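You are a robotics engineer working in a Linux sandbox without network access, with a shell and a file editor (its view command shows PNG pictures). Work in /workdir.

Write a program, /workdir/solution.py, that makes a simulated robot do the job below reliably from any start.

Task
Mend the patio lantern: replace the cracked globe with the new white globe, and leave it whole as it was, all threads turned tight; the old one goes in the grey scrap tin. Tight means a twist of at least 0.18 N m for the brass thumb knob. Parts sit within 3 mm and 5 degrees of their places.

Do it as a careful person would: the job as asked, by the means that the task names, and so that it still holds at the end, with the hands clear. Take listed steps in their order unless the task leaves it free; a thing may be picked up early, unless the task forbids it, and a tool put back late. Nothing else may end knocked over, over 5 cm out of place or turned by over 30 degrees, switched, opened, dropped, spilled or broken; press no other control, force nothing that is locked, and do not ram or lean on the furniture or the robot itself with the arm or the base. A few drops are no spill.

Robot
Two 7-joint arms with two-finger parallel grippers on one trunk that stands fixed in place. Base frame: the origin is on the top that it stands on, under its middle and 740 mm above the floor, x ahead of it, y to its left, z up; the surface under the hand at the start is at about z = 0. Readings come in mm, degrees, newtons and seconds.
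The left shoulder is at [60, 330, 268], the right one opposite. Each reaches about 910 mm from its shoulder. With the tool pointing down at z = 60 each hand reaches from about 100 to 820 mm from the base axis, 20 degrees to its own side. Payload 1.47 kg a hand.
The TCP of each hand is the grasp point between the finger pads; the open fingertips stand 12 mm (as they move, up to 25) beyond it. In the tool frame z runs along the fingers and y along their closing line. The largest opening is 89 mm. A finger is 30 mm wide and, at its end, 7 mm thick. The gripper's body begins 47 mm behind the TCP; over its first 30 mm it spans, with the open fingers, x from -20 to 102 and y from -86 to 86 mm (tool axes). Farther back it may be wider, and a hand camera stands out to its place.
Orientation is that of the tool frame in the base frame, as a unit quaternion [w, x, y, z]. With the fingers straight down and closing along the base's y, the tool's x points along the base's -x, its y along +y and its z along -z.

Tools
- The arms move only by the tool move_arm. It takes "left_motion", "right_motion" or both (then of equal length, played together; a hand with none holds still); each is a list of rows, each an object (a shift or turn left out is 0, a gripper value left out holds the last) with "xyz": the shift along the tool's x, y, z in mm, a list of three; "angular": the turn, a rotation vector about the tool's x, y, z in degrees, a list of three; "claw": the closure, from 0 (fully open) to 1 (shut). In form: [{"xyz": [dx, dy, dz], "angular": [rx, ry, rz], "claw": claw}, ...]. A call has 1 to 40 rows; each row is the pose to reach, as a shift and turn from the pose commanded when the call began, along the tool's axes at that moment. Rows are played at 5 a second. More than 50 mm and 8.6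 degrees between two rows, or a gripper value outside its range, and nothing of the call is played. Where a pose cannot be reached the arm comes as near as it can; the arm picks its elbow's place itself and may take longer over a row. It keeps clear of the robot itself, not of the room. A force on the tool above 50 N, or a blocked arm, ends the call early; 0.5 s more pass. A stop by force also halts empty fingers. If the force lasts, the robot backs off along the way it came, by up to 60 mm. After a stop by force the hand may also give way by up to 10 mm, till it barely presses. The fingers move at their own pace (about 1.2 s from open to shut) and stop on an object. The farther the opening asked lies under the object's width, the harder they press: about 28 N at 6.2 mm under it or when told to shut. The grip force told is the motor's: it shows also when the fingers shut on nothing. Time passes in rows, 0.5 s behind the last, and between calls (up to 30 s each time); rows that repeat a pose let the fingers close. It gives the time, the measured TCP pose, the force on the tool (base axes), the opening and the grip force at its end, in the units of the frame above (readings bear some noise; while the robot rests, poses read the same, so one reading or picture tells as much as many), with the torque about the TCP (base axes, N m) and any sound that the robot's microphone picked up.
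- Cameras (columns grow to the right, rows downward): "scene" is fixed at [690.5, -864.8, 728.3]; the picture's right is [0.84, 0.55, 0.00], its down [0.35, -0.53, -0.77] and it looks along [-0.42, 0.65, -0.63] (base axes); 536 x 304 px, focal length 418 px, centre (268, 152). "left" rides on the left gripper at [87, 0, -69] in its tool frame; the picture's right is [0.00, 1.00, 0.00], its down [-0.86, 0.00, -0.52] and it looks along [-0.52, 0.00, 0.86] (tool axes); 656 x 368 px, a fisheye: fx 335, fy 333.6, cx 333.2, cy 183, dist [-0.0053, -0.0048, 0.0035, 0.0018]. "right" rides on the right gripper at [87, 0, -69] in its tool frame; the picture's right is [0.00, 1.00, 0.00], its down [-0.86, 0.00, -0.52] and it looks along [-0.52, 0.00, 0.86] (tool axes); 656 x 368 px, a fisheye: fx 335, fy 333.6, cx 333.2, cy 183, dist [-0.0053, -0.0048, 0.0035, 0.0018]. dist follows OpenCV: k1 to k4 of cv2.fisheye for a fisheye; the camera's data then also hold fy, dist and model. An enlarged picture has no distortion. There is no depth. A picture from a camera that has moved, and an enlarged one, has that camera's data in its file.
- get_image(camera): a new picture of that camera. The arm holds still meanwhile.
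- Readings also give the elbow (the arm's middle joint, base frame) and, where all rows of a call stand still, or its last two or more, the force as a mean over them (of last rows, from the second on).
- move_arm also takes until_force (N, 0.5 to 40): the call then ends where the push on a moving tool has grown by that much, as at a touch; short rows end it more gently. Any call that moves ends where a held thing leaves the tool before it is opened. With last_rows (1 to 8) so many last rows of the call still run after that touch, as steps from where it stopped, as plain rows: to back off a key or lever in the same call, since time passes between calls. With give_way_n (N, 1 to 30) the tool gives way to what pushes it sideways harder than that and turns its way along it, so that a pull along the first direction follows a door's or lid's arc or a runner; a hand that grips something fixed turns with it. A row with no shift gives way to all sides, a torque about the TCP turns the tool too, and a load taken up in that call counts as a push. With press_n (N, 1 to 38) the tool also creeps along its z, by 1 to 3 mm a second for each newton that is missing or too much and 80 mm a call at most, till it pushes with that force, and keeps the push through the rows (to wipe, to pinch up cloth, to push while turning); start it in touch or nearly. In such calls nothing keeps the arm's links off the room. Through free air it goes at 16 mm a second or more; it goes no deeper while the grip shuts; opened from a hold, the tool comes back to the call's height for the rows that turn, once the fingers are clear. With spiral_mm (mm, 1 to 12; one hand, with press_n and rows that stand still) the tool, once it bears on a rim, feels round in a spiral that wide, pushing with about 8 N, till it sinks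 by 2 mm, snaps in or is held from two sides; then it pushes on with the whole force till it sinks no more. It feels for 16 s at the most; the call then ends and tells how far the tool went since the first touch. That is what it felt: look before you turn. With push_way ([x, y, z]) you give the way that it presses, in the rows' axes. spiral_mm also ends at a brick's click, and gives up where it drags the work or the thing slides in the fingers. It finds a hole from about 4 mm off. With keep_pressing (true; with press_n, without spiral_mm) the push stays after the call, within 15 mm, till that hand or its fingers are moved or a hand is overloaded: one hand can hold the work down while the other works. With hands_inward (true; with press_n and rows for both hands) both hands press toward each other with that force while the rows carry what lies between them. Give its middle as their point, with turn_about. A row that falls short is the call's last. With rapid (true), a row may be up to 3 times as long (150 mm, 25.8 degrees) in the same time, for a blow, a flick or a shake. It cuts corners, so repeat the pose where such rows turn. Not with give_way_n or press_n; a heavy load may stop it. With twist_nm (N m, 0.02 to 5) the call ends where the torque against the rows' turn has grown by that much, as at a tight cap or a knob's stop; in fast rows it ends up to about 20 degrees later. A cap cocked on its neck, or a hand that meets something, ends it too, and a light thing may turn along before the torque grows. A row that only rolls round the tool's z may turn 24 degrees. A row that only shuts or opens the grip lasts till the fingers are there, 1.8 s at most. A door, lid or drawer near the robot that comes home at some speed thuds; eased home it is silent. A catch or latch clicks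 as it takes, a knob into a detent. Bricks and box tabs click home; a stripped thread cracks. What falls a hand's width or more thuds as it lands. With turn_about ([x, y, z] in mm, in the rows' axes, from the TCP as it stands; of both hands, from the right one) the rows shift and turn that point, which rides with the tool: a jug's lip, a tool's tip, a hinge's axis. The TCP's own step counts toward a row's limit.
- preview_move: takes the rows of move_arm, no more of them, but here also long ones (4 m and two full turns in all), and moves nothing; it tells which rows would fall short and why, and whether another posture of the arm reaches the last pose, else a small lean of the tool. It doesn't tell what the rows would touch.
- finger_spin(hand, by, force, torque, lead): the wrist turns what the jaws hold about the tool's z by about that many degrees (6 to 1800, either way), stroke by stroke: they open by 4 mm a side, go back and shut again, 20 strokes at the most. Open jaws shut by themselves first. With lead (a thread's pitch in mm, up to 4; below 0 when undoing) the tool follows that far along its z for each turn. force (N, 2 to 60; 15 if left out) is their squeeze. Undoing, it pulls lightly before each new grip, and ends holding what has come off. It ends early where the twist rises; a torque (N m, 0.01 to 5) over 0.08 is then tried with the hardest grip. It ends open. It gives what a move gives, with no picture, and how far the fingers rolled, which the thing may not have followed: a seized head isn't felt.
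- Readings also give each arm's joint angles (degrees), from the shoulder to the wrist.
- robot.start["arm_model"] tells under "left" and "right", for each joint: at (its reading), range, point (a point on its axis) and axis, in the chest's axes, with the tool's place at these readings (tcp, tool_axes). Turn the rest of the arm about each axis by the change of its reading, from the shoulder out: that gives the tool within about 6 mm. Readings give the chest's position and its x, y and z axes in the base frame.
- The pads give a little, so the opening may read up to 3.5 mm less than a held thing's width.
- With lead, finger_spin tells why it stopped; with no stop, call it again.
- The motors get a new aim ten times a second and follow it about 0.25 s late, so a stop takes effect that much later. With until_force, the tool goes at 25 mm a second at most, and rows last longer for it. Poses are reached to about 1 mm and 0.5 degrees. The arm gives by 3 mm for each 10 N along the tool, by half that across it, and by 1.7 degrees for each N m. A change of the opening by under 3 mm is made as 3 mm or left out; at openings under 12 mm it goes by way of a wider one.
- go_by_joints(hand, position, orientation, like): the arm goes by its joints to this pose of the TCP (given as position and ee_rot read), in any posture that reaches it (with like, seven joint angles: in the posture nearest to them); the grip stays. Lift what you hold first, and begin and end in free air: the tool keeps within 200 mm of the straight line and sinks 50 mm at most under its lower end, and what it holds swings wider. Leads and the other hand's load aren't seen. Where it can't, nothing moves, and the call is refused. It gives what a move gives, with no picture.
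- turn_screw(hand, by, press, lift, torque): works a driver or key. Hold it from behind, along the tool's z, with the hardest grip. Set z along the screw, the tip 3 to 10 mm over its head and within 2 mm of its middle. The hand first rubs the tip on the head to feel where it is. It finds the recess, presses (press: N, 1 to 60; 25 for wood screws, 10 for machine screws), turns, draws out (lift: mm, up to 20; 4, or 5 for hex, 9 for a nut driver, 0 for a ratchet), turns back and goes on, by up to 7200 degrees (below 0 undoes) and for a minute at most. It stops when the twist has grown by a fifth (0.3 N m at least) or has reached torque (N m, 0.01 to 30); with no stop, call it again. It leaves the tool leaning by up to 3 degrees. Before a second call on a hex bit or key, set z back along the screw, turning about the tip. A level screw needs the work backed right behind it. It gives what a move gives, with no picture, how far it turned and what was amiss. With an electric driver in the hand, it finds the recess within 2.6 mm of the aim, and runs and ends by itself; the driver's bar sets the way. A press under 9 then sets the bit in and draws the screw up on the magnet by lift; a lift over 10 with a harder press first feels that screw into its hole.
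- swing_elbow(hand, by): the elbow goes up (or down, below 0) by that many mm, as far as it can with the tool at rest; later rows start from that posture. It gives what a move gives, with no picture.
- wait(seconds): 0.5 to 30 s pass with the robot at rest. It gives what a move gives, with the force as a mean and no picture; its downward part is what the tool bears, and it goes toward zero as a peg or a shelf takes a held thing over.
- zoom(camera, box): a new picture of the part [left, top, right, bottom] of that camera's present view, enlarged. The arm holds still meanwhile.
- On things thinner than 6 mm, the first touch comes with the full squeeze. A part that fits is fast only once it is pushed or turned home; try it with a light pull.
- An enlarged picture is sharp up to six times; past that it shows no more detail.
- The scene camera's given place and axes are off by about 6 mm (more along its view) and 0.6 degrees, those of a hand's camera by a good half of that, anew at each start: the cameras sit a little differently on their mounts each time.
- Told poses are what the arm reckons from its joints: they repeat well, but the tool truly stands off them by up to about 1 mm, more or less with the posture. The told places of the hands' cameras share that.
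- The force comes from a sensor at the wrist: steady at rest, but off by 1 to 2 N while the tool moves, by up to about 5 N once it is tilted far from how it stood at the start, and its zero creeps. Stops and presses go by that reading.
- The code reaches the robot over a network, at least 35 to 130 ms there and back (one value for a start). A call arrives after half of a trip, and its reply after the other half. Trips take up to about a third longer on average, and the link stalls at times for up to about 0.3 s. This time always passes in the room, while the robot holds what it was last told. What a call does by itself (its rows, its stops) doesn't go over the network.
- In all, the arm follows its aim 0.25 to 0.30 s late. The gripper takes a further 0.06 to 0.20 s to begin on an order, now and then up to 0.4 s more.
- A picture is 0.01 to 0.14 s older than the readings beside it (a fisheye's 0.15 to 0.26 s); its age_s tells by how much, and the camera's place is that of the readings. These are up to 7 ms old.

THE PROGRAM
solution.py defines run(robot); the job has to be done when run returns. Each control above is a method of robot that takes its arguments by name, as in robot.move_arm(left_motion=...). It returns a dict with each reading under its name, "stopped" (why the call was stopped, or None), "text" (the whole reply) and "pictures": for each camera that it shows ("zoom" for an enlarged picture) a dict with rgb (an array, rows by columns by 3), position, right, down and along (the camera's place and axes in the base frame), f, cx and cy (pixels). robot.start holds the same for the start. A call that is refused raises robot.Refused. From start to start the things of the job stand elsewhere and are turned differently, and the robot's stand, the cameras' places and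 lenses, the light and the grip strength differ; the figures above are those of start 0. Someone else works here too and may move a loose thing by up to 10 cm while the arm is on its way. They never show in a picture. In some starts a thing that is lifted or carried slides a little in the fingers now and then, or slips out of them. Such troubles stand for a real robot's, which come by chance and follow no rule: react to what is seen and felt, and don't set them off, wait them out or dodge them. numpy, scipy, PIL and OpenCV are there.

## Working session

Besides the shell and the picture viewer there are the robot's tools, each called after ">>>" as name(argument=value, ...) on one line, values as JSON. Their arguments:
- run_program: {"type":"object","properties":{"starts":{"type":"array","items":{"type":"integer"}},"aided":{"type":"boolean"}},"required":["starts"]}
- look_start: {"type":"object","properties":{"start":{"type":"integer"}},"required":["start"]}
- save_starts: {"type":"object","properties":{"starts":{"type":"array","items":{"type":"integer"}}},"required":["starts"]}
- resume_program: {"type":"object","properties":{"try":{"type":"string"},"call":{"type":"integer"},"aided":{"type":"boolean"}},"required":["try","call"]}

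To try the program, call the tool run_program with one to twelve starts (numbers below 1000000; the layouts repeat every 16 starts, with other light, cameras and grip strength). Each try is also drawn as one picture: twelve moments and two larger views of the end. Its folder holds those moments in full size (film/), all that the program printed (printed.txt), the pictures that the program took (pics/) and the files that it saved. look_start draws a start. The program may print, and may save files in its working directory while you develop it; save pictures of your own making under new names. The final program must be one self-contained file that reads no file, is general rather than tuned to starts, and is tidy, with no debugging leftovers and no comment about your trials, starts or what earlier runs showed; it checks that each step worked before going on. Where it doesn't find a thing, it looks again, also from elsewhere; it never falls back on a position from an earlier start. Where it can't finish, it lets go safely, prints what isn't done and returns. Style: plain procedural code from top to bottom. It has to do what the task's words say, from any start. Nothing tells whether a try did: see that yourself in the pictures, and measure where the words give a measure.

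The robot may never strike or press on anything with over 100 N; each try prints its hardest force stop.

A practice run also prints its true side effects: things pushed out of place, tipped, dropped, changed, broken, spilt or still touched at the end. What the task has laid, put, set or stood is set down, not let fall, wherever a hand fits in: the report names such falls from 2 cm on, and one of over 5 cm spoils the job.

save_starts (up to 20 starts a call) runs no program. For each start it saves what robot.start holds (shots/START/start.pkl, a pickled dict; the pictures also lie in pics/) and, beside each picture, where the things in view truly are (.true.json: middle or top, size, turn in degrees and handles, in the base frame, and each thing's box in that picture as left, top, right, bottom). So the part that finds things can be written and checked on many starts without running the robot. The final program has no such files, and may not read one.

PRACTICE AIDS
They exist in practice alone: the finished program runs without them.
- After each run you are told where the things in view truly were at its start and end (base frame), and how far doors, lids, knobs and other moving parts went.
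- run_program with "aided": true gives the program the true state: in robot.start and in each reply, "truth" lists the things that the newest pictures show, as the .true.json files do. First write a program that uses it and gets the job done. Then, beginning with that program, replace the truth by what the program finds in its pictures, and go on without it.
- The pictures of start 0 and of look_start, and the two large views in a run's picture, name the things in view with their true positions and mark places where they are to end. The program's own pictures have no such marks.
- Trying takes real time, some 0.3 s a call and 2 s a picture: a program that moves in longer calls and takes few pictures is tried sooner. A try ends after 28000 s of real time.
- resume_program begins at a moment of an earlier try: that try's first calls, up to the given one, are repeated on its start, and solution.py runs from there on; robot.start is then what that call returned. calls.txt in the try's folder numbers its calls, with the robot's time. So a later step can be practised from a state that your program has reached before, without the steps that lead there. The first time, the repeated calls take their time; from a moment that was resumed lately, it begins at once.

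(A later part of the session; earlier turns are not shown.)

```bash
cd /workdir; cat src/m_right.py src/k_knob.py; cat src/b_shapes.py src/a_head.py
```

```text
# ---------------------------------------------------------------- setting things right


def is_handy(job, name):
    """Whether a part needs no help: it is scrapped, or upright on the lantern or where the usual grip gets at it."""
    _, foot, axis = job.parts[name]
    if name == "old globe" and in_tin(job, middle_of(job.parts[name])):
        return True
    arms = job.arms if name.endswith("globe") else [job.worker]
    return lean_of(axis) < 3 and (name in parts_on_lantern(job) or best_grip(job, arms, name, foot)[0] < 9)


def square_holds(shape, foot, axis):
    """Holds of a body across its axis, near its upper end: TCPs, rotations, width, and the costs of standing it up."""
    inverted = lean_of(axis) > 125
    width, height, depth = BRIM_GRIP if inverted and shape == "hood" else GRIPS[shape][:3]
    pinch = foot + axis * (bulk(shape)[1] - height if inverted else height)
    if shape == "hood":
        slants = [145.0] if inverted else np.arange(-30.0, 46.0, 15.0)
    else:
        slants = [145.0, -125.0] if inverted else np.arange(-95.0, 96.0, 5.0)
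    yaws, slants = map(np.ravel, np.meshgrid(np.arange(0.0, 360.0, 15.0), slants))
    rots = leaning(heading(axis), lean_of(axis)) @ tool_down(yaws, slants)
    tilts, stands = resting_tilt(shape, slants)
    cost = (rots[:, 2, 1] / 0.25) ** 2 + (tilts / np.where(stands & (shape == "hood"), 12, 50)) ** 2 + 7.5 * ~stands
    cost[stands & (abs(tilts - np.mean(SWING)) > 46)] = np.inf
    along = slants / 4 * (shape == "hood" and not inverted)    # keeps the pads' corners off the hood's brim
    return pinch - depth * rots[..., 2] + along[:, None] * rots[..., 0], rots, width, cost


def askew_holds(shape, foot, axis):
    """The same for holds from any side, which only serve to get a body away from what it lies against."""
    radius, height = bulk(shape)
    yaws, tilts, offsets = map(np.ravel, np.meshgrid(np.arange(0.0, 360.0, 15.0), np.linspace(*SWING, 7), [-8, 0, 8]))
    rots = tool_down(yaws, tilts)
    tcps = middle_of((shape, foot, axis)) - 15 * rots[..., 2] + offsets[:, None] * rots[..., 0]
    extent = height * abs(rots[..., 1] @ axis) + 2 * radius * np.linalg.norm(np.cross(rots[..., 1], axis), axis=1)
    return tcps, rots, min(np.hypot(2 * radius, height), 75), np.where(extent < 78, 12 + (offsets / 6) ** 2, np.inf)


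def loose_grip(job, arm, name, askew):
    """An arm's best hold of a part as it lies: cost, arm, TCP, rotation, width and whether it is askew."""
    tcps, rots, width, cost = (askew_holds if askew else square_holds)(*job.parts[name])
    foot, opening = job.parts[name][1], min(width + 20, 89)
    lowest = floor_at(job, foot) + 2 + np.maximum(tip_drop(rots, width), tip_drop(rots, opening))
    raised = np.maximum(lowest - tcps[:, 2], 0)
    tcps += UP * raised[:, None]

    skip = [name, "tin"] if in_tin(job, foot) else group_of(job, name)
    balls, wrists = hand_balls(opening), wrap(yaw_of(rots) - azimuth_of(arm, foot))
    gap = (thing_gap(job, tcps[:, None] + balls[:, :3] @ rots.transpose(0, 2, 1), skip) - balls[:, 3]).min(1)
    cost += pose_cost(job, arm, tcps + UP * np.array([0, 50])[:, None, None], rots, opening, skip).sum(0)
    cost += 4 * np.maximum(5 - gap, 0) + (raised / 5) ** 4 + (wrists / 150) ** 2 + (tilt_of(rots) / 50) ** 2
    cost[(abs(tilt_of(rots) - 10) > 55) | (abs(wrists) > 136)] = np.inf
    k = cost.argmin()
    return cost[k] + 4 * (arm is not job.worker), arm, tcps[k], rots[k], width, askew


def edge_away(job, arm):
    """Move the hand gently aside, if that gives it more room."""
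    ways = arm.aim + np.linspace(0, 45, 4)[:, None, None] * level(np.arange(0.0, 360.0, 30.0))
    cost = pose_cost(job, arm, ways, arm.aim_rot, reading(job, arm, "opening"), [arm.holds], load_balls(arm))
    best = cost.sum(0).argmin()
    if cost[-1, best] < cost[0, best] - 1:
        move(job, arm, ways[-1, best], mm=5, until_force=3)


def take_loose(job, name):
    """Pick up a part that has fallen, is caught on the lantern or is hemmed in."""
    caught = name in parts_on_lantern(job)
    grips = [loose_grip(job, arm, name, askew) for arm in job.arms for askew in {False, not caught}]
    cost, arm, tcp, rot, width, askew = min(grips, key=lambda grip: grip[0])
    if cost > 4 * BLOCKED:
        raise Failure("there is no way to take the %s as it lies" % name)
    take_turn(job, arm)
    opening, away = min(width + 20, 89), unit(UP - rot[:, 1] * rot[2, 1])
    rise = UP * (POST_TOP + 30 - job.parts[name][1][2]) if caught else away * 35
    # The hood's brim fits the fingers only from the side.
    entry = tcp + level(yaw_of(rot)) * (38 if width == BRIM_GRIP[0] else 0)
    above = height_over(job, "base" if apart(tcp, job.parts["base"][1]) < 150 else name, rot, opening)
    travel(job, arm, entry + away * (above - tcp[2]) / away[2], rot, opening)
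    for goal, mm in ((entry + away * 4, 4), (tcp + away * 2, 2)):
        if not move(job, arm, goal, mm=mm, until_force=4):
            arm.balks += [(tcp, rot)] * 2
            raise Mishap("the fingers met something beside the " + name, "base", name)
    settle(job, arm, tcp, rot, tries=2)
    grasp(job, arm, name, width, askew)
    move(job, arm, arm.aim + rise, mm=5, until_force=8)
    check_held(job, arm)
    edge_away(job, arm)


def recover(job, name):
    """Find a thing again. A part that has fallen or sits badly in the hand is stood up, a quarter turn at a time."""
    for _ in range(6):
        if job.active.holds != name:
            if not job.active.holds:
                take_turn(job, job.worker)
            find_again(job, name)
            if name in ("tin", "base") or is_handy(job, name):
                return
            take_loose(job, name)
        if put_down(job, job.active):
            return
    raise Failure("could not stand the %s up again" % name)


def back_off(job, arm):
    """Rise clear of whatever the hand is at. It lets go first, unless it has a loose part."""
    if arm.holds == "knob" and job.risen is not None:
        arm.holds = None
    to_lantern = apart(arm.aim, job.parts["base"][1])
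    if arm.holds:
        height = arm.aim[2] + max((170 if to_lantern < 110 else 45) - held_body(job, arm)[1][2], 0)
    else:
        height = max((170 if to_lantern < 150 else 100) + tip_drop(arm.aim_rot, arm.last_open), arm.aim[2])
        set_fingers(job, arm, arm.last_open)
        if not move(job, arm, np.append(arm.aim[:2], height), mm=5, until_force=6):
            edge_away(job, arm)
    move(job, arm, np.append(arm.aim[:2], height), mm=8, stay=1)
    joints = reading(job, arm, "joint angles")
    if is_flipped(joints) or drift_of(arm, joints[None])[0][0] > 140:
        move(job, arm, np.append(arm.aim[:2], max(arm.aim[2], 330)))
        for lookout in LOOKOUTS:
            with suppress(Mishap):
                return go_by_joints(job, arm, *lookout_pose(arm, *lookout))


def attempt(job, step, *arguments):
    """Run a step; after a mishap clear up what is in doubt and run it again."""
    doubts = []
    for arm in job.arms:
        arm.balks = []
    for _ in range(10):
        try:
            while doubts:
                recover(job, doubts[0])
                # A part that has fallen off the lantern may have upset the one that is now on top.
                if doubts.pop(0) not in ("tin", *parts_on_lantern(job)):
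                    doubts += parts_on_lantern(job)[1:][-1:]
            return step(job, *arguments)
        except Mishap as mishap:
            last, *names = mishap.args
            print("trying again:", last)
            doubts = list(dict.fromkeys(names + doubts))
            back_off(job, job.active)
    raise Failure(last)

# ---------------------------------------------------------------- the thread
# The hand bears down while it turns the knob, so that friction keeps the lantern from turning along.
# job.risen is how many mm the knob stands over its seat, or None while it is off the post.

TIGHT = 0.18


def twist(job, arm):
    """The torque that resists screwing in."""
    return float(reading(job, arm, "wrist_torque")[2] - arm.zero_twist)


def bear(job, arm, force):
    """Press down with a force and yield to any push from the side."""
    for _ in range(6):
        excess = felt(job, arm) - UP * force
        if abs(excess[2]) < 1.5 + 0.1 * force and np.linalg.norm(excess[:2]) < 1.5 + 0.1 * force:
            return
        move(job, arm, arm.aim + GIVE * np.clip(excess, -12, 12), stay=1)


def screw(job, arm, degrees, step, torque=None):
    """Turn the held knob, inward if positive. Tells whether the torque ended the turn."""
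    before = wrist_of(arm)
    roll(job, arm, degrees, step, **({"twist_nm": torque} if torque else {}))
    job.risen = float(np.clip(job.risen - PITCH * (before - wrist_of(arm)) / 360, 0.0, THREAD))
    return "torque" in (job.now["stopped"] or "")


def take_knob(job, arm, wrist, deeper=0.0):
    """Take a new, well centred hold of the knob on the post, with the hand at that wrist angle."""
    if arm.holds:
        arm.holds = None
        set_fingers(job, arm, 50)
    foot = np.append(job.parts["base"][1][:2], PARTS["knob"][1] + job.risen)
    job.parts["knob"] = "knob", foot, UP
    over = grip_pose("knob", foot, tool_down(0.0)) + UP * 14
    if apart(over, arm.aim) > 8 or abs(tilt_of(arm.aim_rot)) > 4:
        hover_over(job, arm, "knob", tool_down(azimuth_of(arm, foot) + wrist), 50.0)
    else:
        move(job, arm, over, tool_down(yaw_of(arm.aim_rot)), opening=50)
        roll(job, arm, wrist_of(arm) - wrist)
        locate(job, arm, "knob", 8)
    rot = tool_down(azimuth_of(arm, foot) + wrist)
    settle(job, arm, grip_pose("knob", job.parts["knob"][1], rot) - UP * deeper, rot)
    grasp(job, arm, "knob")


def is_attached(job, arm):
    """Pull lightly at the held knob. One that is free is left a little above the post."""
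    eased = arm.aim + GIVE * felt(job, arm)
    move(job, arm, eased + UP * 2.2, mm=2, stay=2)
    if felt(job, arm)[2] > -2.5 and move(job, arm, eased + UP * 9, mm=1.5, until_force=3) and felt(job, arm)[2] > -2.5:
        job.risen = None
        return False
    move(job, arm, eased, mm=3)
    return True


def wrench(job, arm, wrist, degrees):
    """Turn the knob with the fingertips pressed on the hood, which leaves the grip all its friction for turning."""
    take_knob(job, arm, wrist, deeper=1.5)
    bear(job, arm, 30)
    for _ in range(round(abs(degrees) / 24)):
        screw(job, arm, np.sign(degrees) * 24, 2.0)
        bear(job, arm, 30)
    bear(job, arm, 0)


def unscrew(job, arm):
    """Undo the knob and end with it in the hand."""
    low, high, _ = free_swing(job, arm)
    stuck = job.risen < 0.5
    for _ in range(int(4000 / (high - low))):
        if stuck:
            wrench(job, arm, low, -48)
        take_knob(job, arm, low)
        bear(job, arm, 6)
        stuck = screw(job, arm, low - high, 15.0, 0.14) and job.risen < 1.5
        if not is_attached(job, arm):
            return
    raise Failure("the knob does not come off")


def tighten(job, arm, wrist, torque):
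    """Turn the knob with the fingertips clear of the hood. Tells whether it resisted with that torque."""
    take_knob(job, arm, wrist, deeper=-1.5)
    bear(job, arm, 12)
    tight = screw(job, arm, 36, 1.5, float(np.clip(torque - twist(job, arm), 0.1, 0.35)))
    bear(job, arm, 0)
    return tight


def screw_on(job, arm):
    """Run the knob down the post and tighten it."""
    low, high, _ = free_swing(job, arm)
    torques = [TIGHT + 0.05, TIGHT + 0.04, TIGHT + 0.02, TIGHT + 0.01]
    for _ in range(int(4000 / (high - low))):
        if not arm.holds or wrist_of(arm) < high - 20:
            take_knob(job, arm, high)
        bear(job, arm, 9)
        snug = screw(job, arm, wrist_of(arm) - low, 12.0, 0.1)
        if not is_attached(job, arm):
            raise Mishap("the knob did not catch the thread")
        if snug and job.risen < 2:
            tight = tighten(job, arm, high, torques.pop(0))
            wrench(job, arm, high, 24)
            if tight:
                return release(job, arm)
            if not torques:
                break
    raise Failure("the knob does not get tight")
# ---------------------------------------------------------------- the things

# Half sections (radius, height over the part's foot) of the turned parts, as closed outlines.
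SECTIONS = {
    "base": [[(0, 0), (46, 0), (48, 2.5), (48, 28.4), (35.8, 43.8), (18.4, 44), (18.4, 47), (15, 51), (8, 51),
              (8, 120.2), (7.3, 121.2), (4, 121.2), (4, 146.7), (3, 148), (0, 148)]],
    "globe": [[(19.1, 0), (22.3, 0), (22.3, 70), (19.1, 70)]],
    "guard": [[(23.1, 0), (28, 0), (28, 4.2), (23.1, 4.2)],
              [(25, 58.6), (29, 58.6), (29, 75), (18.4, 75), (18.4, 72), (25, 72)]],
    "hood": [[(4.6, 0), (44, 0), (44, 1.5), (16, 7.9), (16, 19.8), (15, 21), (4.6, 21)]],
    "knob": [[(0, 9), (4.3, 9), (4.3, 0), (13.4, 0), (13.5, 12.1), (13.4, 15.7), (7, 18.2), (0, 19)]],
}
SMOOTH = {"knob": [(7, 18.2)]}    # corners of a section that show no edge
CLEAR_EDGE = 0.1                  # change of log brightness per pixel at a clear edge
TIN = (70.0, 55.0, 30.0)          # half length, half width and height
TIN_FLOOR = 4.0
POST_TOP = 148.0
ON_POST = 25.0                    # a part whose foot is this near the post is on the lantern

# For each part: its shape and the height of its foot on the lantern.
PARTS = {"base": ("base", 0.0), "old globe": ("globe", 44.0), "new globe": ("globe", 44.0),
         "guard": ("guard", 44.0), "hood": ("hood", 121.0), "knob": ("knob", 141.6)}
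STACK = ("new globe", "guard", "hood")
# For each shape: the width and height of the grip, how far beyond the TCP it lies, and the tool's usable tilts.
GRIPS = {"globe": (44.0, 60.0, 16.0, (0, 10, 20, 30, 40, 50)), "guard": (58.0, 67.0, 15.0, (0, 10, 20)),
         "hood": (32.0, 16.0, 19.0, (0,)), "knob": (27.0, 12.0, 16.5, (0,))}
BRIM_GRIP = (88.0, 20.0, 6.0)    # the same for a hood that lies upside down
SWING = (-35.0, 55.0)            # a quarter turn of the tool's tilt that keeps camera and wrist off the table
# For each shape: the height of its foot just before it meets its seat or the post.
ENTRY = {"globe": 58.0, "guard": 120.0, "hood": 154.0, "knob": 154.0}
# For each shape: the leans at which it can rest on the table, and those worth trying when it is propped on something.
RESTS = {"globe": (0, 90), "guard": (0, 90, 180), "hood": (0, 180), "knob": (0, 87, 180)}
PROPS = {"globe": (25, 60), "guard": (25, 60), "hood": (15, 35, 60, 150), "knob": (25,)}
# For each shape: heights of its foot and leans at which it can get caught on the lantern.
PERCHES = {"globe": ((47, 4), (47, 8), (47, 12), (51, 0)),
           "guard": ((47, 4), (47, 8), (47, 12), (51, 0), *((z, 14) for z in range(57, 110, 10)),
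                     (114, 0), (110, 12), *((106, lean) for lean in range(25, 70, 10))),
           "hood": (*((z, 0) for z in range(125, 150, 4)), (146, 12), (144, 25), (144, 35), (144, 45)),
           "knob": ((145, 0), (148, 0))}
PITCH = 1.25
THREAD = 6.0    # mm that the knob rises before it comes off
"""Mend the patio lantern: unscrew the knob, lay hood and guard aside, put the cracked
globe in the scrap tin, stack the white globe, guard and hood again and tighten the knob.

Lengths are in mm, angles in degrees, forces in N, all in the robot's base frame.
"""
from contextlib import suppress
from functools import lru_cache
from types import SimpleNamespace

import cv2
import numpy as np
from scipy.ndimage import minimum_filter
from scipy.spatial import ConvexHull
from scipy.spatial.transform import Rotation
```

```bash
cd /workdir; cat src/l_recover.py src/i_survey.py; cat dev/x_upset.py; cat dev/p1.py | head -40
```

```text
# ---------------------------------------------------------------- finding again what was moved or has fallen

STRAY = 130.0    # how far round a place one search goes


def resting_bodies(shape, place, leans):
    return [resting_body(shape, place, leaning(way, lean)[:, 2]) for lean in leans
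            for way in np.linspace(0, 360, int(23.5 * np.sin(np.radians(lean))) + 1, endpoint=False)]


def look_over(job, arm, place, height, wrist=0.0):
    """Bring the camera to see a place from a height, as nearly at that wrist angle as is handy."""
    tilts = np.array([tilt_of(arm.aim_rot)] if arm.holds else np.arange(-40.0, 61.0, 10.0))[:, None]
    rots = tool_down(azimuth_of(arm, place) + WRISTS, tilts)
    tcps = place - rots[..., 2] * (height - place[2]) / -rots[..., 2:, 2]
    cost = pose_cost(job, arm, tcps, rots, 89.0, [arm.holds], load_balls(arm))
    cost += (tilts / 40) ** 2 + ((WRISTS - wrist) / 45) ** 2
    best = np.unravel_index(cost.argmin(), cost.shape)
    travel(job, arm, tcps[best], rots[best], None if arm.holds else 89.0)


def look_round(job, arm, place, height, bodies=None):
    """Views of a place from up to three sides: wide ones, or enlarged ones of some bodies."""
    views = []
    for wrist in (-80, 0, 80) if wrist_of(arm) < 0 else (80, 0, -80):
        with suppress(NoWay):
            look_over(job, arm, place, height, wrist)
            views.append(look_closely(job, arm, bodies, 25) if bodies else look(job, arm))
    return views


def find_tin(job, views, radius, least, cover=()):
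    _, foot, way = job.tin
    tins = [("tin", foot, level(heading(way) + angle)) for angle in (range(-90, 90, 6) if radius > 30 else (-4, 0, 4))]
    score, tin = best_guesses(views, tins, radius, 3.0, cover)[0]
    if score > least:
        job.tin = tin
    return score > least


def find_lantern(job, arm, views, radius):
    names = parts_on_lantern(job)
    before = [job.parts[name] for name in names]
    shift, _ = search(views, before, radius, 3.0)
    job.parts.update(zip(names, shifted(before, shift)))
    look_over(job, arm, job.parts["base"][1] + UP * 100, 260 if arm.holds else 195)
    cover = [held_body(job, arm)] if arm.holds else []
    view = look_closely(job, arm, [job.parts[name] for name in names], 16)
    if measure(job, view, names, 16, cover) or measure(job, view, ["base"], 16, cover):
        return True
    job.parts.update(zip(names, before))
    return False


def fit_loose_part(views, shape, spot, others):
    """How a part rests or leans near a spot, and the share of its outline that shows there."""
    fits = []
    for lean in (*RESTS[shape], *PROPS[shape]):
        _, body = best_guesses(views, resting_bodies(shape, spot, [lean]), 16, 2.0, others)[0]
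        place = np.append(middle_of(body)[:2], spot[2])
        ways = heading(body[2]) + (np.arange(-9, 10, 3) if lean % 180 else np.zeros(1))
        turned = [resting_body(shape, place, leaning(way, lean)[:, 2]) for way in ways]
        _, body = best_guesses(views, turned, 5, 1.0, others)[0]
        if lean in RESTS[shape]:
            (resting,), (share,), _ = fit_bodies(views, [body], [(3.0, 0.2, 5.0 if lean % 180 else 0.05)], others)
            fits.append((share + 0.08, resting))
        (propped,), (share,), _ = fit_bodies(views, [body], [(5.0, 5.0, 10.0)], others, reaches=WIDE_REACHES)
        fits.append((share, propped))
    return max(fits, key=lambda fit: fit[0])


def find_part(job, arm, name, views, place):
    """Search round a place for a loose part in any resting pose, and confirm it from close by."""
    (shape, _, last_axis), last = job.parts[name], middle_of(job.parts[name]) * [1, 1, 0]
    others = bystanders(job, [name])

    def vacant(shifts):
        gap = thing_gap(job, place + shifts + UP * 10, [name, "tin"])
        return (gap > min(bulk(shape)[0], bulk(shape)[1] / 2) - 5) & (beyond(job.room, place + shifts) < 0)

    tried = []
    for _, body in best_guesses(views, resting_bodies(shape, place, RESTS[shape]), STRAY, 3.0, (), vacant):
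        spot = middle_of(body) * [1, 1, 0]
        if len(tried) == 3 or any(np.linalg.norm(spot - other) < 25 for other in tried):
            continue
        tried.append(spot)
        job.parts[name] = body
        close = look_round(job, arm, spot + UP * 20, 195, [body])
        share, job.parts[name] = fit_loose_part(close, shape, spot + UP * floor_at(job, spot), others)
        if share > 0.57 and thing_gap(job, middle_of(job.parts[name]), [name, "tin"]) > 0:
            # A globe's ends look alike: its top is where it was last, or the way that it has toppled.
            top = 4 * last_axis + UP + (spot - last) / 40
            if shape == "globe" and job.parts[name][2] @ top < 0:
                job.parts[name] = reversed_body(job.parts[name])
            return True
    job.parts[name] = resting_body(shape, last, last_axis)
    return False


def in_tin(job, point):
    _, foot, way = job.tin
    return (abs((point - foot) @ np.column_stack([way, np.cross(UP, way)])) < TIN[:2]).all()


def floor_at(job, point):
    return TIN_FLOOR if in_tin(job, point) else 0.0


def is_seated(job, name):
    return name in parts_on_lantern(job) and abs(job.parts[name][1][2] - PARTS[name][1]) < 0.1


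def fit_perched_part(views, shape, base, others):
    """How a part is caught on the lantern, and the share of its outline that shows there."""
    bodies = [(shape, base + UP * z, leaning(way, lean)[:, 2]) for z, lean in PERCHES[shape]
              for way in np.linspace(0, 360, min(3 * lean + 1, 12 + lean // 2), endpoint=False)]
    return best_free_fit(views, [body for _, body in best_guesses(views, bodies, 18, 2.0, others)[:4]], others)


def find_on_lantern(job, arm, name):
    """Look for a part on its seat, or else caught on the post, and note it there. Tells whether it shows."""
    shape, seat = PARTS[name]
    below, others = [other for other in parts_on_lantern(job) if other != name], bystanders(job, [name])
    base = job.parts["base"][1]
    span = [(shape, base + UP * max(seat, POST_TOP - 30), UP), *(job.parts[other] for other in below)]
    views = [look_closely(job, arm, span, 8)]
    score, body = best_guesses(views, [(shape, base + UP * seat, UP)], 3, 1.0, others)[0]
    if score > 0.8:
        (body,), _, _ = fit_bodies(views, [body], [(1.0, 2.0, 2.0)], others)
    else:
        views += look_round(job, arm, base + UP * 120, 260, span)
        share, body = fit_perched_part(views, shape, base, others)
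        if share < (0.65 if name == "knob" else 0.42) or apart(body[1], base) > ON_POST:
            return False
    _, foot, axis = body
    straight = lean_of(axis) < 4
    height = seat if straight and abs(foot[2] - seat) < 3.3 else max(foot[2], seat + 1)
    job.parts[name] = shape, np.append(foot[:2], height), UP if straight else axis
    if name == "knob":
        job.risen = height - seat if straight else None
    if straight and not measure(job, views[0], [*below, name], 4):
        raise Mishap("the lantern is not where it was", "base")
    return True


def find_again(job, name):
    """Find the tin or the lantern, from farther up if need be, or a part, farther and farther from where it was."""
    last = (job.tin[1] if name == "tin" else middle_of(job.parts[name])) * [1, 1, 0]
    if name in ("tin", "base"):
        for height, radius in ((260, STRAY), (380, 300)):
            views = look_round(job, job.active, last, height)
            if find_tin(job, views, radius, 0.55) if name == "tin" else find_lantern(job, job.active, views, radius):
                return
    else:
        if np.linalg.norm(last - job.parts["base"][1]) < 30:
            look_over(job, job.active, job.parts["base"][1] + UP * 100, 230)
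            if find_on_lantern(job, job.active, name):
                return
        if name == "knob":
            job.risen = None
        for place in [last, *(last + 170 * n * level(angle) for n in (1, 2, 3) for angle in np.arange(0, 360, 60 / n))]:
            arm = min(job.arms, key=lambda arm: abs(reach_to(arm, place) - 450) + 250 * (arm is not job.worker))
            if place is last or beyond(job.room, place) < 0 and 100 < reach_to(arm, place) < 900 and place[0] > 0:
                take_turn(job, arm)
                if find_part(job, arm, name, look_round(job, arm, place, 260), place):
                    return
    raise Failure("could not find the %s again" % name)

# ---------------------------------------------------------------- the survey

# Poses (x, y toward the arm's side, z, yaw toward that side, tilt) from which a hand surveys; it rests in the last.
LOOKOUTS = [(350, 200, 500, -10, 0), (600, 200, 500, -10, 31), (330, 340, 680, 0, 35)]
MORE_LOOKOUTS = [(480, 260, 620, 35, 15), (330, 160, 560, -60, 0), LOOKOUTS[-1]]


def lookout_pose(arm, x, y, z, yaw, tilt):
    return np.array([x, y * arm.side, z], float), tool_down(yaw * arm.side, tilt)


def place_things(job, views):
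    """Find the things in wide views and note them in job. Gives the names of those that are missing."""
    maps = carve(views)
    allowed = np.any([reach_to(arm, GRID) < 950 for arm in job.arms], axis=0)
    allowed &= (GRID[..., 0] > -50) & (abs(GRID[..., 1]) < 700) & (apart(GRID, np.zeros(2)) >= 60)
    for arm in job.arms:
        allowed &= reach_to(arm, GRID) >= 80
    found = {}
    for name, radius in (("leaflet", 90), ("lantern", 65), ("tin", 70), ("new globe", 0)):
        found[name] = match(maps, name, allowed)
        if found[name]:
            allowed &= apart(GRID, found[name][0]) >= radius
    missing = [name for name in ("lantern", "tin", "new globe") if not found[name]]
    if missing:
        return missing

    job.parts = {name: (shape, found["lantern"][0] + UP * z, UP) for name, (shape, z) in PARTS.items()}
    job.parts["new globe"] = "globe", found["new globe"][0], UP
    job.tin = "tin", found["tin"][0], level(found["tin"][1])
    job.leaflet = found["leaflet"] and found["leaflet"][:2]

    # The table spans at least what stands on it, and the room at least the robot and the wood in view.
    standing = [arm.points[1] + [0, s * 50, 0] for arm in job.arms for s in (-1, 1)]
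    standing += [found[name][0] + 50 * level(angle) for name in found if found[name] for angle in range(0, 360, 45)]
    bare = (maps["free"][0] > 0.5).astype(np.uint8)
    inside = beyond(ConvexHull(np.array(standing)[:, :2]), GRID) < -45
    job.table = inside & (cv2.blur(bare.astype(float), (15, 15)) > 0.95)
    wood = GRID[cv2.erode(bare, np.ones((3, 3))) > 0]
    job.room = ConvexHull(np.vstack([wood, [(x, y) for x in (-200, 300) for y in (-480, 480)]]))
    return []


def survey(job):
    unfold(job)
    views = []
    for lookouts in (LOOKOUTS, MORE_LOOKOUTS):
        for arm in job.arms:
            if lookouts is LOOKOUTS:
                with suppress(Mishap):
                    go_by_joints(job, arm, *lookout_pose(arm, *lookouts[0]))
            for lookout in lookouts:
                move(job, arm, *lookout_pose(arm, *lookout), stay=1)
                views.append(look(job, arm))
        missing = place_things(job, views)
        if not missing:
            return
    raise Failure("could not find the " + " and the ".join(missing))


def choose_worker(job):
    """The arm that is better placed for the work at the lantern."""
    def cost(arm):
        low, high, least = free_swing(job, arm)
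        return least + (270 - (high - low)) / 60 + abs(reach_to(arm, job.parts["base"][1]) - 400) / 200
    return min(job.arms, key=cost)

# ---- dev: exercise the recovery paths by spoiling the program's own notes and by tipping the hood
_attempt = attempt
def attempt(job, step, *a):
    rng = np.random.default_rng(job.robot.k + int(abs(job.robot.start['left_position'][0]) * 10)); arm = job.worker
    def away(p, mm):
        for _ in range(200):
            s = level(rng.uniform(0, 360)) * mm
            if beyond(job.room, p + s) < -60 and 230 < reach_to(arm, p + s) < 700 and (p + s)[0] > 120 and thing_gap(job, (p + s) * [1, 1, 0] + UP * 20, parts_on_lantern(job) + ['tin']) > 30: return s
        return s * 0
    def lantern(mm):
        names = parts_on_lantern(job); s = away(job.parts['base'][1], mm); job.parts.update(zip(names, shifted([job.parts[n] for n in names], s))); print('SPOILT lantern', f1(s))
    if step is calibrate:
        s = level(rng.uniform(0, 360)) * 85; job.tin = 'tin', job.tin[1] + s, job.tin[2]; print('SPOILT tin', f1(s))
    if a == ('new globe',): lantern(60)
    if step is put_on_knob:
        s = away(job.parts['knob'][1], 220); job.parts['knob'] = shifted([job.parts['knob']], s)[0]; print('SPOILT knob', f1(s))
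    if a == ('hood',) and step is put_on:
        def spoil(job, done):
            if done: return
            done.append(1); name = 'hood'; take_turn(job, arm)
            pick(job, arm, name, best_grip(job, [arm], name, job.parts[name][1])[2][0])
            spots = np.array(free_spots(job, name, arm.aim)); rots = tool_down(azimuth_of(arm, spots)[:, None] + WRISTS, 88)
            c = pose_cost(job, arm, spots[:, None] + UP * 115 + 0 * rots[..., 2], rots, 89, [name]) + (WRISTS / 150) ** 2; i, j = np.unravel_index(c.argmin(), c.shape)
            if c.min() > 6: print('SPOILT nothing', c.min()); put_down(job, arm); return
            travel(job, arm, spots[i] + UP * 115, rots[i, j])
            job.parts[name] = held_body(job, arm); arm.holds = None; set_fingers(job, arm, 89); print('SPOILT hood')
            raise Mishap('dropped on purpose', name)
        _attempt(job, spoil, [])
    return _attempt(job, step, *a)
exec(open('/workdir/dev/common.py').read())
def mkjob(k):
    V=views_of(sdir(k)); job=job_of(sdir(k)); job.now.update(V[-1].now)
    assert not place_things(job,V[:6])
    for a in job.arms:
        a.aim,a.aim_rot=lookout_pose(a,*LOOKOUTS[-1]); job.now[a.hand+'_joint angles']=natural_joints(a,a.aim[None],a.aim_rot[None])[0][0]
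    return job
def desc(g,*feet): return '%s %.1f t%.0f w%s'%(g[1].hand[0],g[0],tilt_of(g[2][0]),[int(round(wrap(yaw_of(r)-azimuth_of(g[1],f)))) for r,f in zip(g[2],feet)])
if __name__=='__main__':
  for k in map(int,sys.argv[1:] or range(16)):
    job=mkjob(k); t0=time.time(); w=job.worker=choose_worker(job); L=job.parts['base'][1]
    out='%2d %s %s'%(k,w.hand[0],[tuple(round(x) for x in free_swing(job,a)) for a in job.arms])
    for n in ('knob','hood','guard'):
        f=job.parts[n][1]; S=free_spots(job,n,f)
        c=[(best_grip(job,[w],n,f,s),s) for s in S[:8]]; g,s=min(c,key=lambda x:x[0][0]+np.linalg.norm((x[1]-f)[:2])/100)
        job.parts[n]=(n,s,UP); out+=' |%s d%.0f %s'%(n[0],np.linalg.norm((s-f)[:2]),desc(g,f,s))
    f=job.parts['old globe'][1]; T=job.tin[1]+UP*4
    out+=' |old '+desc(best_grip(job,[w],'old globe',f,T),f,T)+' or '+desc(best_grip(job,job.arms,'old globe',T),T)
    job.parts['old globe']=('globe',T,UP); G=job.parts['new globe'][1]
    out+=' |new '+desc(best_grip(job,[w],'new globe',G,f),G,f)+' or '+desc(best_grip(job,job.arms,'new globe',G),G)
    print(out.replace(', ',','),'%.1fs'%(time.time()-t0))
```

```bash
cd /workdir; cat dev/mkres.py; cat dev/trace.py; cat dev/common.py; cat dev/build.sh; tail -60 runs/061_start2130/log.txt | cut -c1-220
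```

```text
# usage: mkres.py rundir call first_step_index doubt... -> dev/x_res.py, which goes on from that call with notes rebuilt from the truth
exec(open('/workdir/dev/common.py').read())
import re,base64,zlib
d,callno,first,doubts=sys.argv[1],int(sys.argv[2]),int(sys.argv[3]),sys.argv[4:]
l=[x for x in open(d+'/log.txt') if ' calibrate ' in x][0]; m=[np.array(x.split(),float) for x in re.findall(r'\[([^\]]*)\]',l)[:2]]; mount=np.concatenate([m[0],np.radians(m[1])]); hand=l.split()[3]
F=sorted(glob.glob(d+'/v*.pkl')); job=job_of(d); assert not place_things(job,[load_view(f) for f in F[:6]])
T={}
for c in pickle.load(open(d+'/calls.pkl','rb'))[:callno]: T.update({t['name']:t for t in c['r'].get('truth',[]) or []})
TN={'base':'lantern base','new globe':'new white globe','old globe':'cracked globe','guard':'wire guard','hood':'lantern hood','knob':'brass thumb knob'}
for n,(s,_,_) in job.parts.items():
    if TN[n] in T:
        c=np.array(T[TN[n]]['centre']); on=apart(c,np.array(T['lantern base']['centre']))<25
        job.parts[n]=s,np.append(T['lantern base']['centre'][:2] if on else c[:2],PARTS[n][1] if on else 0.),UP
for n in doubts: job.parts[n]=job.parts[n][0],job.parts["base"][1]+UP*170,UP
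blob=base64.b64encode(zlib.compress(pickle.dumps(dict(parts=job.parts,tin=job.tin,leaflet=job.leaflet,table=job.table,room=job.room,start={k:v for k,v in job.robot.start.items()},mount=mount,hand=hand,first=first,doubts=doubts)))).decode()
open('/workdir/dev/x_res.py','w').write('''
import base64, zlib, pickle
RES = pickle.loads(zlib.decompress(base64.b64decode(%r)))
_mk = make_arm
def make_arm(hand, start):
    arm = _mk(hand, RES['start']); arm.aim, arm.aim_rot = np.array(start[hand + '_position'], float), from_quat(start[hand + '_ee_rot']); return arm
def survey(job):
    for k in ('parts', 'tin', 'leaflet', 'table', 'room'): setattr(job, k, RES[k])
    job.robot.start = RES['start']; job.risen = None if RES['first'] > 1 else 0.0
def choose_worker(job):
    arm = next(a for a in job.arms if a.hand == RES['hand']); arm.mount = RES['mount']; return arm
_att = attempt; COUNT = [0]
def attempt(job, step, *a):
    COUNT[0] += 1
    if COUNT[0] <= RES['first']: return
    def once(job, *a):
        if RES['doubts']: names, RES['doubts'] = RES['doubts'], []; raise Mishap('resumed', *names)
        step(job, *a)
    _att(job, once, *a)
'''%blob)

# ---- dev tracing
TN={'base':'lantern base','new globe':'new white globe','old globe':'cracked globe','guard':'wire guard','hood':'lantern hood','knob':'brass thumb knob'}
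def f1(v): return '['+' '.join('%.1f'%x for x in np.atleast_1d(v))+']'
def terr(name, body):
    t=TRUTH.get(TN[name])
    if not t: return ''
    h={'base':148,'globe':70,'guard':75,'hood':21,'knob':19}[body[0]]
    return '%s err%s tilt %.1f/%s'%(name,f1(body[1]+body[2]*h/2-t['centre']),np.degrees(np.arccos(np.clip(body[2][2],-1,1))),t.get('tilt'))
def hs(job,arm): return 'p%s F%s T%.2f w%.0f op%.1f'%(f1(reading(job,arm,'position')),f1(felt(job,arm)),twist(job,arm),wrist_of(arm),reading(job,arm,'opening'))
def kn():
    k,b=TRUTH.get('brass thumb knob'),TRUTH.get('lantern base')
    return ' knob%s y%s base%s y%s'%(f1(k['centre']),k['yaw'],f1(b['centre'][:2]),b['yaw']) if k and b else ''
def traced(name,show):
    f=globals().get(name)
    if f is None: return
    def g(*a,**k):
        job=a[0]
        try: r=f(*a,**k)
        except Exception as e:
            if not getattr(e,'_t',0): print('#%d t%.0f %s RAISED %r'%(job.robot.k,job.now['t'],name,e)); e._t=1
            raise
        s=show(r,*a,**k)
        if s is not None: print('#%d t%.0f %s %s'%(job.robot.k,job.now['t'],name,s))
        return r
    globals()[name]=g
_search=search; LAST={}
def search(*a,**k):
    r=_search(*a,**k); LAST['s']=r; return r
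traced('measure',lambda r,job,view,names,*a,**k:'%s s%.2f %s '%(r,LAST['s'][1],f1(LAST['s'][0][:2]))+' '.join(terr(n,job.parts[n]).split(' tilt')[0] for n in dict.fromkeys([names[0],names[-1]])))
traced('measure_grip',lambda r,job,arm,*a,**k:'grip%s '%f1(arm.grip[1])+terr(arm.holds,held_body(job,arm)))
traced('calibrate',lambda r,job:'%s %s %s '%(job.worker.hand,f1(job.worker.mount[:3]),f1(np.degrees(job.worker.mount[3:])))+terr('base',job.parts['base']))
traced('settle',lambda r,job,arm,tcp,*a,**k:f1(reading(job,arm,'position')-tcp) if np.linalg.norm((reading(job,arm,'position')-tcp)*[1,1,.5])>.5 and k.get('tries',3)>1 else None)
traced('grasp',lambda r,job,arm,name,*a:name+' '+hs(job,arm))
traced('bear',lambda r,job,arm,f:'%s '%f+hs(job,arm) if f else None)
traced('screw',lambda r,job,arm,d,*a,**k:'%s/%.0f %s r%.1f '%(r,d,a[1:],job.risen)+hs(job,arm)+kn())
traced('is_attached',lambda r,job,arm:str(r)+' '+hs(job,arm))
traced('lower',lambda r,job,arm,h:'%s %.1f/%.1f '%(arm.holds,r,h)+hs(job,arm))
def _rc(r,job,arm,tcp,rot,op):
    c=pose_cost(job,arm,np.array([p[0] for p in r]),np.array([p[1] for p in r]),op,[arm.holds],load_balls(arm))
    return 'to%s n%d cost %.1f at %d ends %.1f %.1f'%(f1(tcp),len(r),c.max(),c.argmax(),c[0],c[-1]) if c.max()>max(4,c[0]+1) else None
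traced('route',_rc)
traced('go_by_joints',lambda r,job,arm,tcp,rot,j=None:None if j is None else 'off %s like %s drift %.0f'%(f1(arm.aim-tcp),f1(abs(reading(job,arm,'joint angles')-j).max()),drift_of(arm,reading(job,arm,'joint angles')[None])[0][0]))
for _n in ('survey','lay_aside','put_on','discard_globe','unscrew','screw_on','find_again'): traced(_n,lambda r,job,*a:' '.join(x for x in a if isinstance(x,str))+' DONE')
for _n in ('travel','lift','pick','stack','set_down','hover_over','take_knob'): traced(_n,lambda *a,**k:None)
traced('find_on_lantern',lambda r,job,arm,name:'%s %s z%.1f '%(name,r,job.parts[name][1][2])+terr(name,job.parts[name]))
traced('tighten',lambda r,job,arm,w,t:'%s %.2f'%(r,t)+kn())
traced('find_tin',lambda r,job,*a:'%s s%.2f %s'%(r,LAST['s'][1],f1(job.tin[1])))
traced('fit_loose_part',lambda r,job,*a:None) if 0 else None
_flp=fit_loose_part
def fit_loose_part(*a):
    r=_flp(*a); LAST['f']=r[0]; return r
traced('loose_grip',lambda r,job,arm,name,*a:'%s %s %s cost %.1f %s tilt %.0f roll %.2f'%(name,arm.hand,'askew' if r[5] else 'square',r[0],f1(r[2]),tilt_of(r[3]),r[3][2,1]) if r[0]<40 else None)
traced('edge_away',lambda r,job,arm:hs(job,arm)+kn())
traced('take_loose',lambda *a:None)
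traced('put_down',lambda r,job,arm:'%s tilt %.0f w%.0f'%(r,tilt_of(arm.aim_rot),wrist_of(arm)))
traced('find_part',lambda r,job,arm,name,*a:'%s sh%.2f %s %s'%(r,LAST.get('f',0),f1(job.parts[name][2]),terr(name,job.parts[name])))
_bg=best_guesses
def best_guesses(views,bodies,radius,*a,**k):
    r=_bg(views,bodies,radius,*a,**k)
    if radius==STRAY and bodies[0][0]!='tin':
        o=[]
        for s,b in r:
            if all(np.linalg.norm(middle_of(b)-m)>25 for _,m in o): o.append((s,middle_of(b)))
        print('   guesses',' '.join('%.2f%s'%(s,f1(m[:2])) for s,m in o[:3]))
    return r

_fpp=fit_perched_part
def fit_perched_part(v,*a):
    r=_fpp(v,*a); print('   perch views %d share %.2f foot %s lean %.0f'%(len(v),r[0],f1(r[1][1]-a[1]),lean_of(r[1][2]))); return r
import sys,pickle,glob,os,time; sys.path.insert(0,'/workdir/dev')
for _p in sorted(glob.glob('/workdir/src/*.py')): exec(compile(open(_p).read(),_p,'exec'))
np.set_printoptions(precision=1,suppress=True,linewidth=200)
NAMES={'lantern base':'base','new white globe':'globe','cracked globe':'globe','wire guard':'guard','lantern hood':'hood','brass thumb knob':'knob'}
def load_view(f,mount=None):
    z=pickle.load(open(f,'rb')); z['rgb']=cv2.imdecode(z['rgb'],-1)
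    job=SimpleNamespace(now=z['now']); h=z['hand']
    arm=SimpleNamespace(hand=h,mount=np.zeros(6) if mount is None else mount) if h in('left','right') else None
    v=view_from(job,z,arm); v.truth=z['truth']; v.now=z['now']; v.call=z['call']; return v
def views_of(d): return [load_view(f) for f in sorted(glob.glob(d+'/v*.pkl'))]
def job_of(d):
    s=pickle.load(open(d+'/start.pkl','rb'))
    return SimpleNamespace(robot=SimpleNamespace(start=s),now=dict(s),arms=[make_arm(h,s) for h in('left','right')])
def sdir(k): return glob.glob(f'/workdir/runs/01[34]_start{k}')[0]
def montage(ims,cols,name='/workdir/dev/m.png',size=None):
    size=size or ims[0].shape[1::-1]
    ims=[cv2.resize(i if i.ndim==3 else np.dstack([i]*3),size,interpolation=cv2.INTER_AREA) for i in ims]
    while len(ims)%cols: ims.append(ims[0]*0)
    cv2.imwrite(name,np.vstack([np.hstack(ims[k:k+cols]) for k in range(0,len(ims),cols)])[:,:,::-1])
#!/bin/sh
# usage: build.sh [extra files appended]
cd /workdir
cat src/*.py "$@" > solution.py
python3 -c "import ast;ast.parse(open('solution.py').read())" && wc -l solution.py
#128 t202 measure True s0.91 [1.0 -0.5] base err[-0.7 -0.2 0.0] knob err[-0.8 -0.3 -0.0]
#131 t206 settle [0.5 0.1 -0.4]
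#132 t208 grasp knob p[466.6 278.0 174.5] F[-0.9 0.9 0.1] T-0.01 w-135 op26.8
#134 t210 bear 6 p[466.6 278.0 174.5] F[-0.1 0.0 4.0] T0.01 w-135 op26.8
#135 t214 screw False/-270 (0.14,) r5.8 p[467.0 277.8 175.4] F[-1.4 1.5 6.3] T-0.01 w135 op26.8 knob[467.0 278.0 157.0] y-72.0 base[467.0 278.0] y77.0
#137 t217 is_attached False p[465.5 278.6 182.6] F[0.2 -0.5 -0.7] T0.00 w135 op26.8
#137 t217 unscrew  DONE
#139 t220 measure_grip grip[-1.1 -0.4 28.0] knob err[-0.8 -0.7 0.1] tilt 0.1/0
#142 t227 lower knob 0.3/0.0 p[344.4 205.6 28.3] F[-0.3 0.1 1.2] T0.00 w105 op26.8
#145 t229 measure True s0.96 [-0.5 1.0] knob err[-1.1 -0.8 -0.5]
#145 t229 put_down True tilt 0 w105
#145 t229 lay_aside knob DONE
#147 t235 measure True s0.90 [0.5 -1.0] base err[-0.7 -0.4 0.0] hood err[-0.5 -0.7 0.5]
#150 t240 settle [-0.5 0.4 0.4]
#151 t241 grasp hood p[466.0 277.7 156.4] F[0.0 -0.2 0.0] T0.00 w0 op31.2
#154 t247 measure_grip grip[0.4 0.5 35.2] hood err[-0.9 -1.2 -0.1] tilt 0.4/0
#157 t252 lower hood 0.5/0.0 p[414.8 108.8 35.7] F[0.6 -0.2 0.3] T0.00 w-0 op31.2
#160 t255 measure True s0.96 [1.0 -0.5] hood err[-0.6 -1.1 -0.5]
#160 t255 put_down True tilt 0 w-0
#160 t255 lay_aside hood DONE
#162 t260 go_by_joints off [0.0 -0.5 -0.5] like [1.7] drift 39
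#163 t261 go_by_joints off [0.5 -0.0 0.4] like [0.3] drift 3
#164 t261 measure True s0.89 [0.5 0.5] base err[-0.1 -0.3 0.0] guard err[0.1 -0.3 -0.5]
#168 t268 grasp guard p[464.3 278.1 125.8] F[-0.2 -0.1 -0.3] T0.00 w-0 op57.5
#171 t277 measure_grip grip[-11.2 0.3 81.0] guard err[-0.1 -0.5 -0.4] tilt 0.3/0
#174 t283 lower guard -0.1/0.0 p[341.9 297.8 81.6] F[0.4 -0.2 1.0] T0.01 w46 op57.5
#177 t286 measure True s0.90 [-0.5 -0.5] guard err[-0.4 -0.9 -0.5]
#177 t286 put_down True tilt 10 w46
#177 t286 lay_aside guard DONE
#179 t290 measure True s0.90 [0.5 0.5] base err[0.4 -0.5 0.0] old globe err[0.4 -0.6 0.0]
#182 t296 settle [0.4 0.1 0.8]
#183 t298 grasp old globe p[462.7 279.7 119.8] F[-0.2 0.1 0.3] T0.00 w-15 op43.5
#186 t308 find_tin False s0.13 [746.7 41.5 0.0]
#186 t308 discard_globe RAISED Mishap('the tin is not where it was', 'tin')
trying again: the tin is not where it was
#193 t318 find_tin True s0.72 [799.7 -22.5 0.0]
#193 t318 find_again tin DONE
#193 t318 route RAISED NoWay('there is no clear way for the arm')
trying again: there is no clear way for the arm
#194 t327 route RAISED NoWay('there is no clear way for the arm')
trying again: there is no clear way for the arm
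#195 t329 route RAISED NoWay('there is no clear way for the arm')
trying again: there is no clear way for the arm
#196 t331 route RAISED NoWay('there is no clear way for the arm')
trying again: there is no clear way for the arm
#197 t333 route RAISED NoWay('there is no clear way for the arm')
trying again: there is no clear way for the arm
#198 t335 route RAISED NoWay('there is no clear way for the arm')
trying again: there is no clear way for the arm
#199 t337 route RAISED NoWay('there is no clear way for the arm')
trying again: there is no clear way for the arm
#200 t338 route RAISED NoWay('there is no clear way for the arm')
trying again: there is no clear way for the arm
#201 t340 route RAISED NoWay('there is no clear way for the arm')
trying again: there is no clear way for the arm
stopped: there is no clear way for the arm. Not done: put the cracked globe in the tin; put on the new globe; put on the guard; put on the hood; tighten the knob
#205 t346 measure_grip grip[-20.9 0.0 73.1] old globe err[0.2 -1.5 -0.2] tilt 0.4/0
#208 t352 lower old globe -0.1/0.0 p[630.1 89.1 75.7] F[0.2 0.0 0.7] T0.00 w-46 op43.5
#211 t354 measure True s0.89 [-0.5 1.0] old globe err[-0.2 -1.2 0.0]
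#211 t354 put_down True tilt 20 w-46
```

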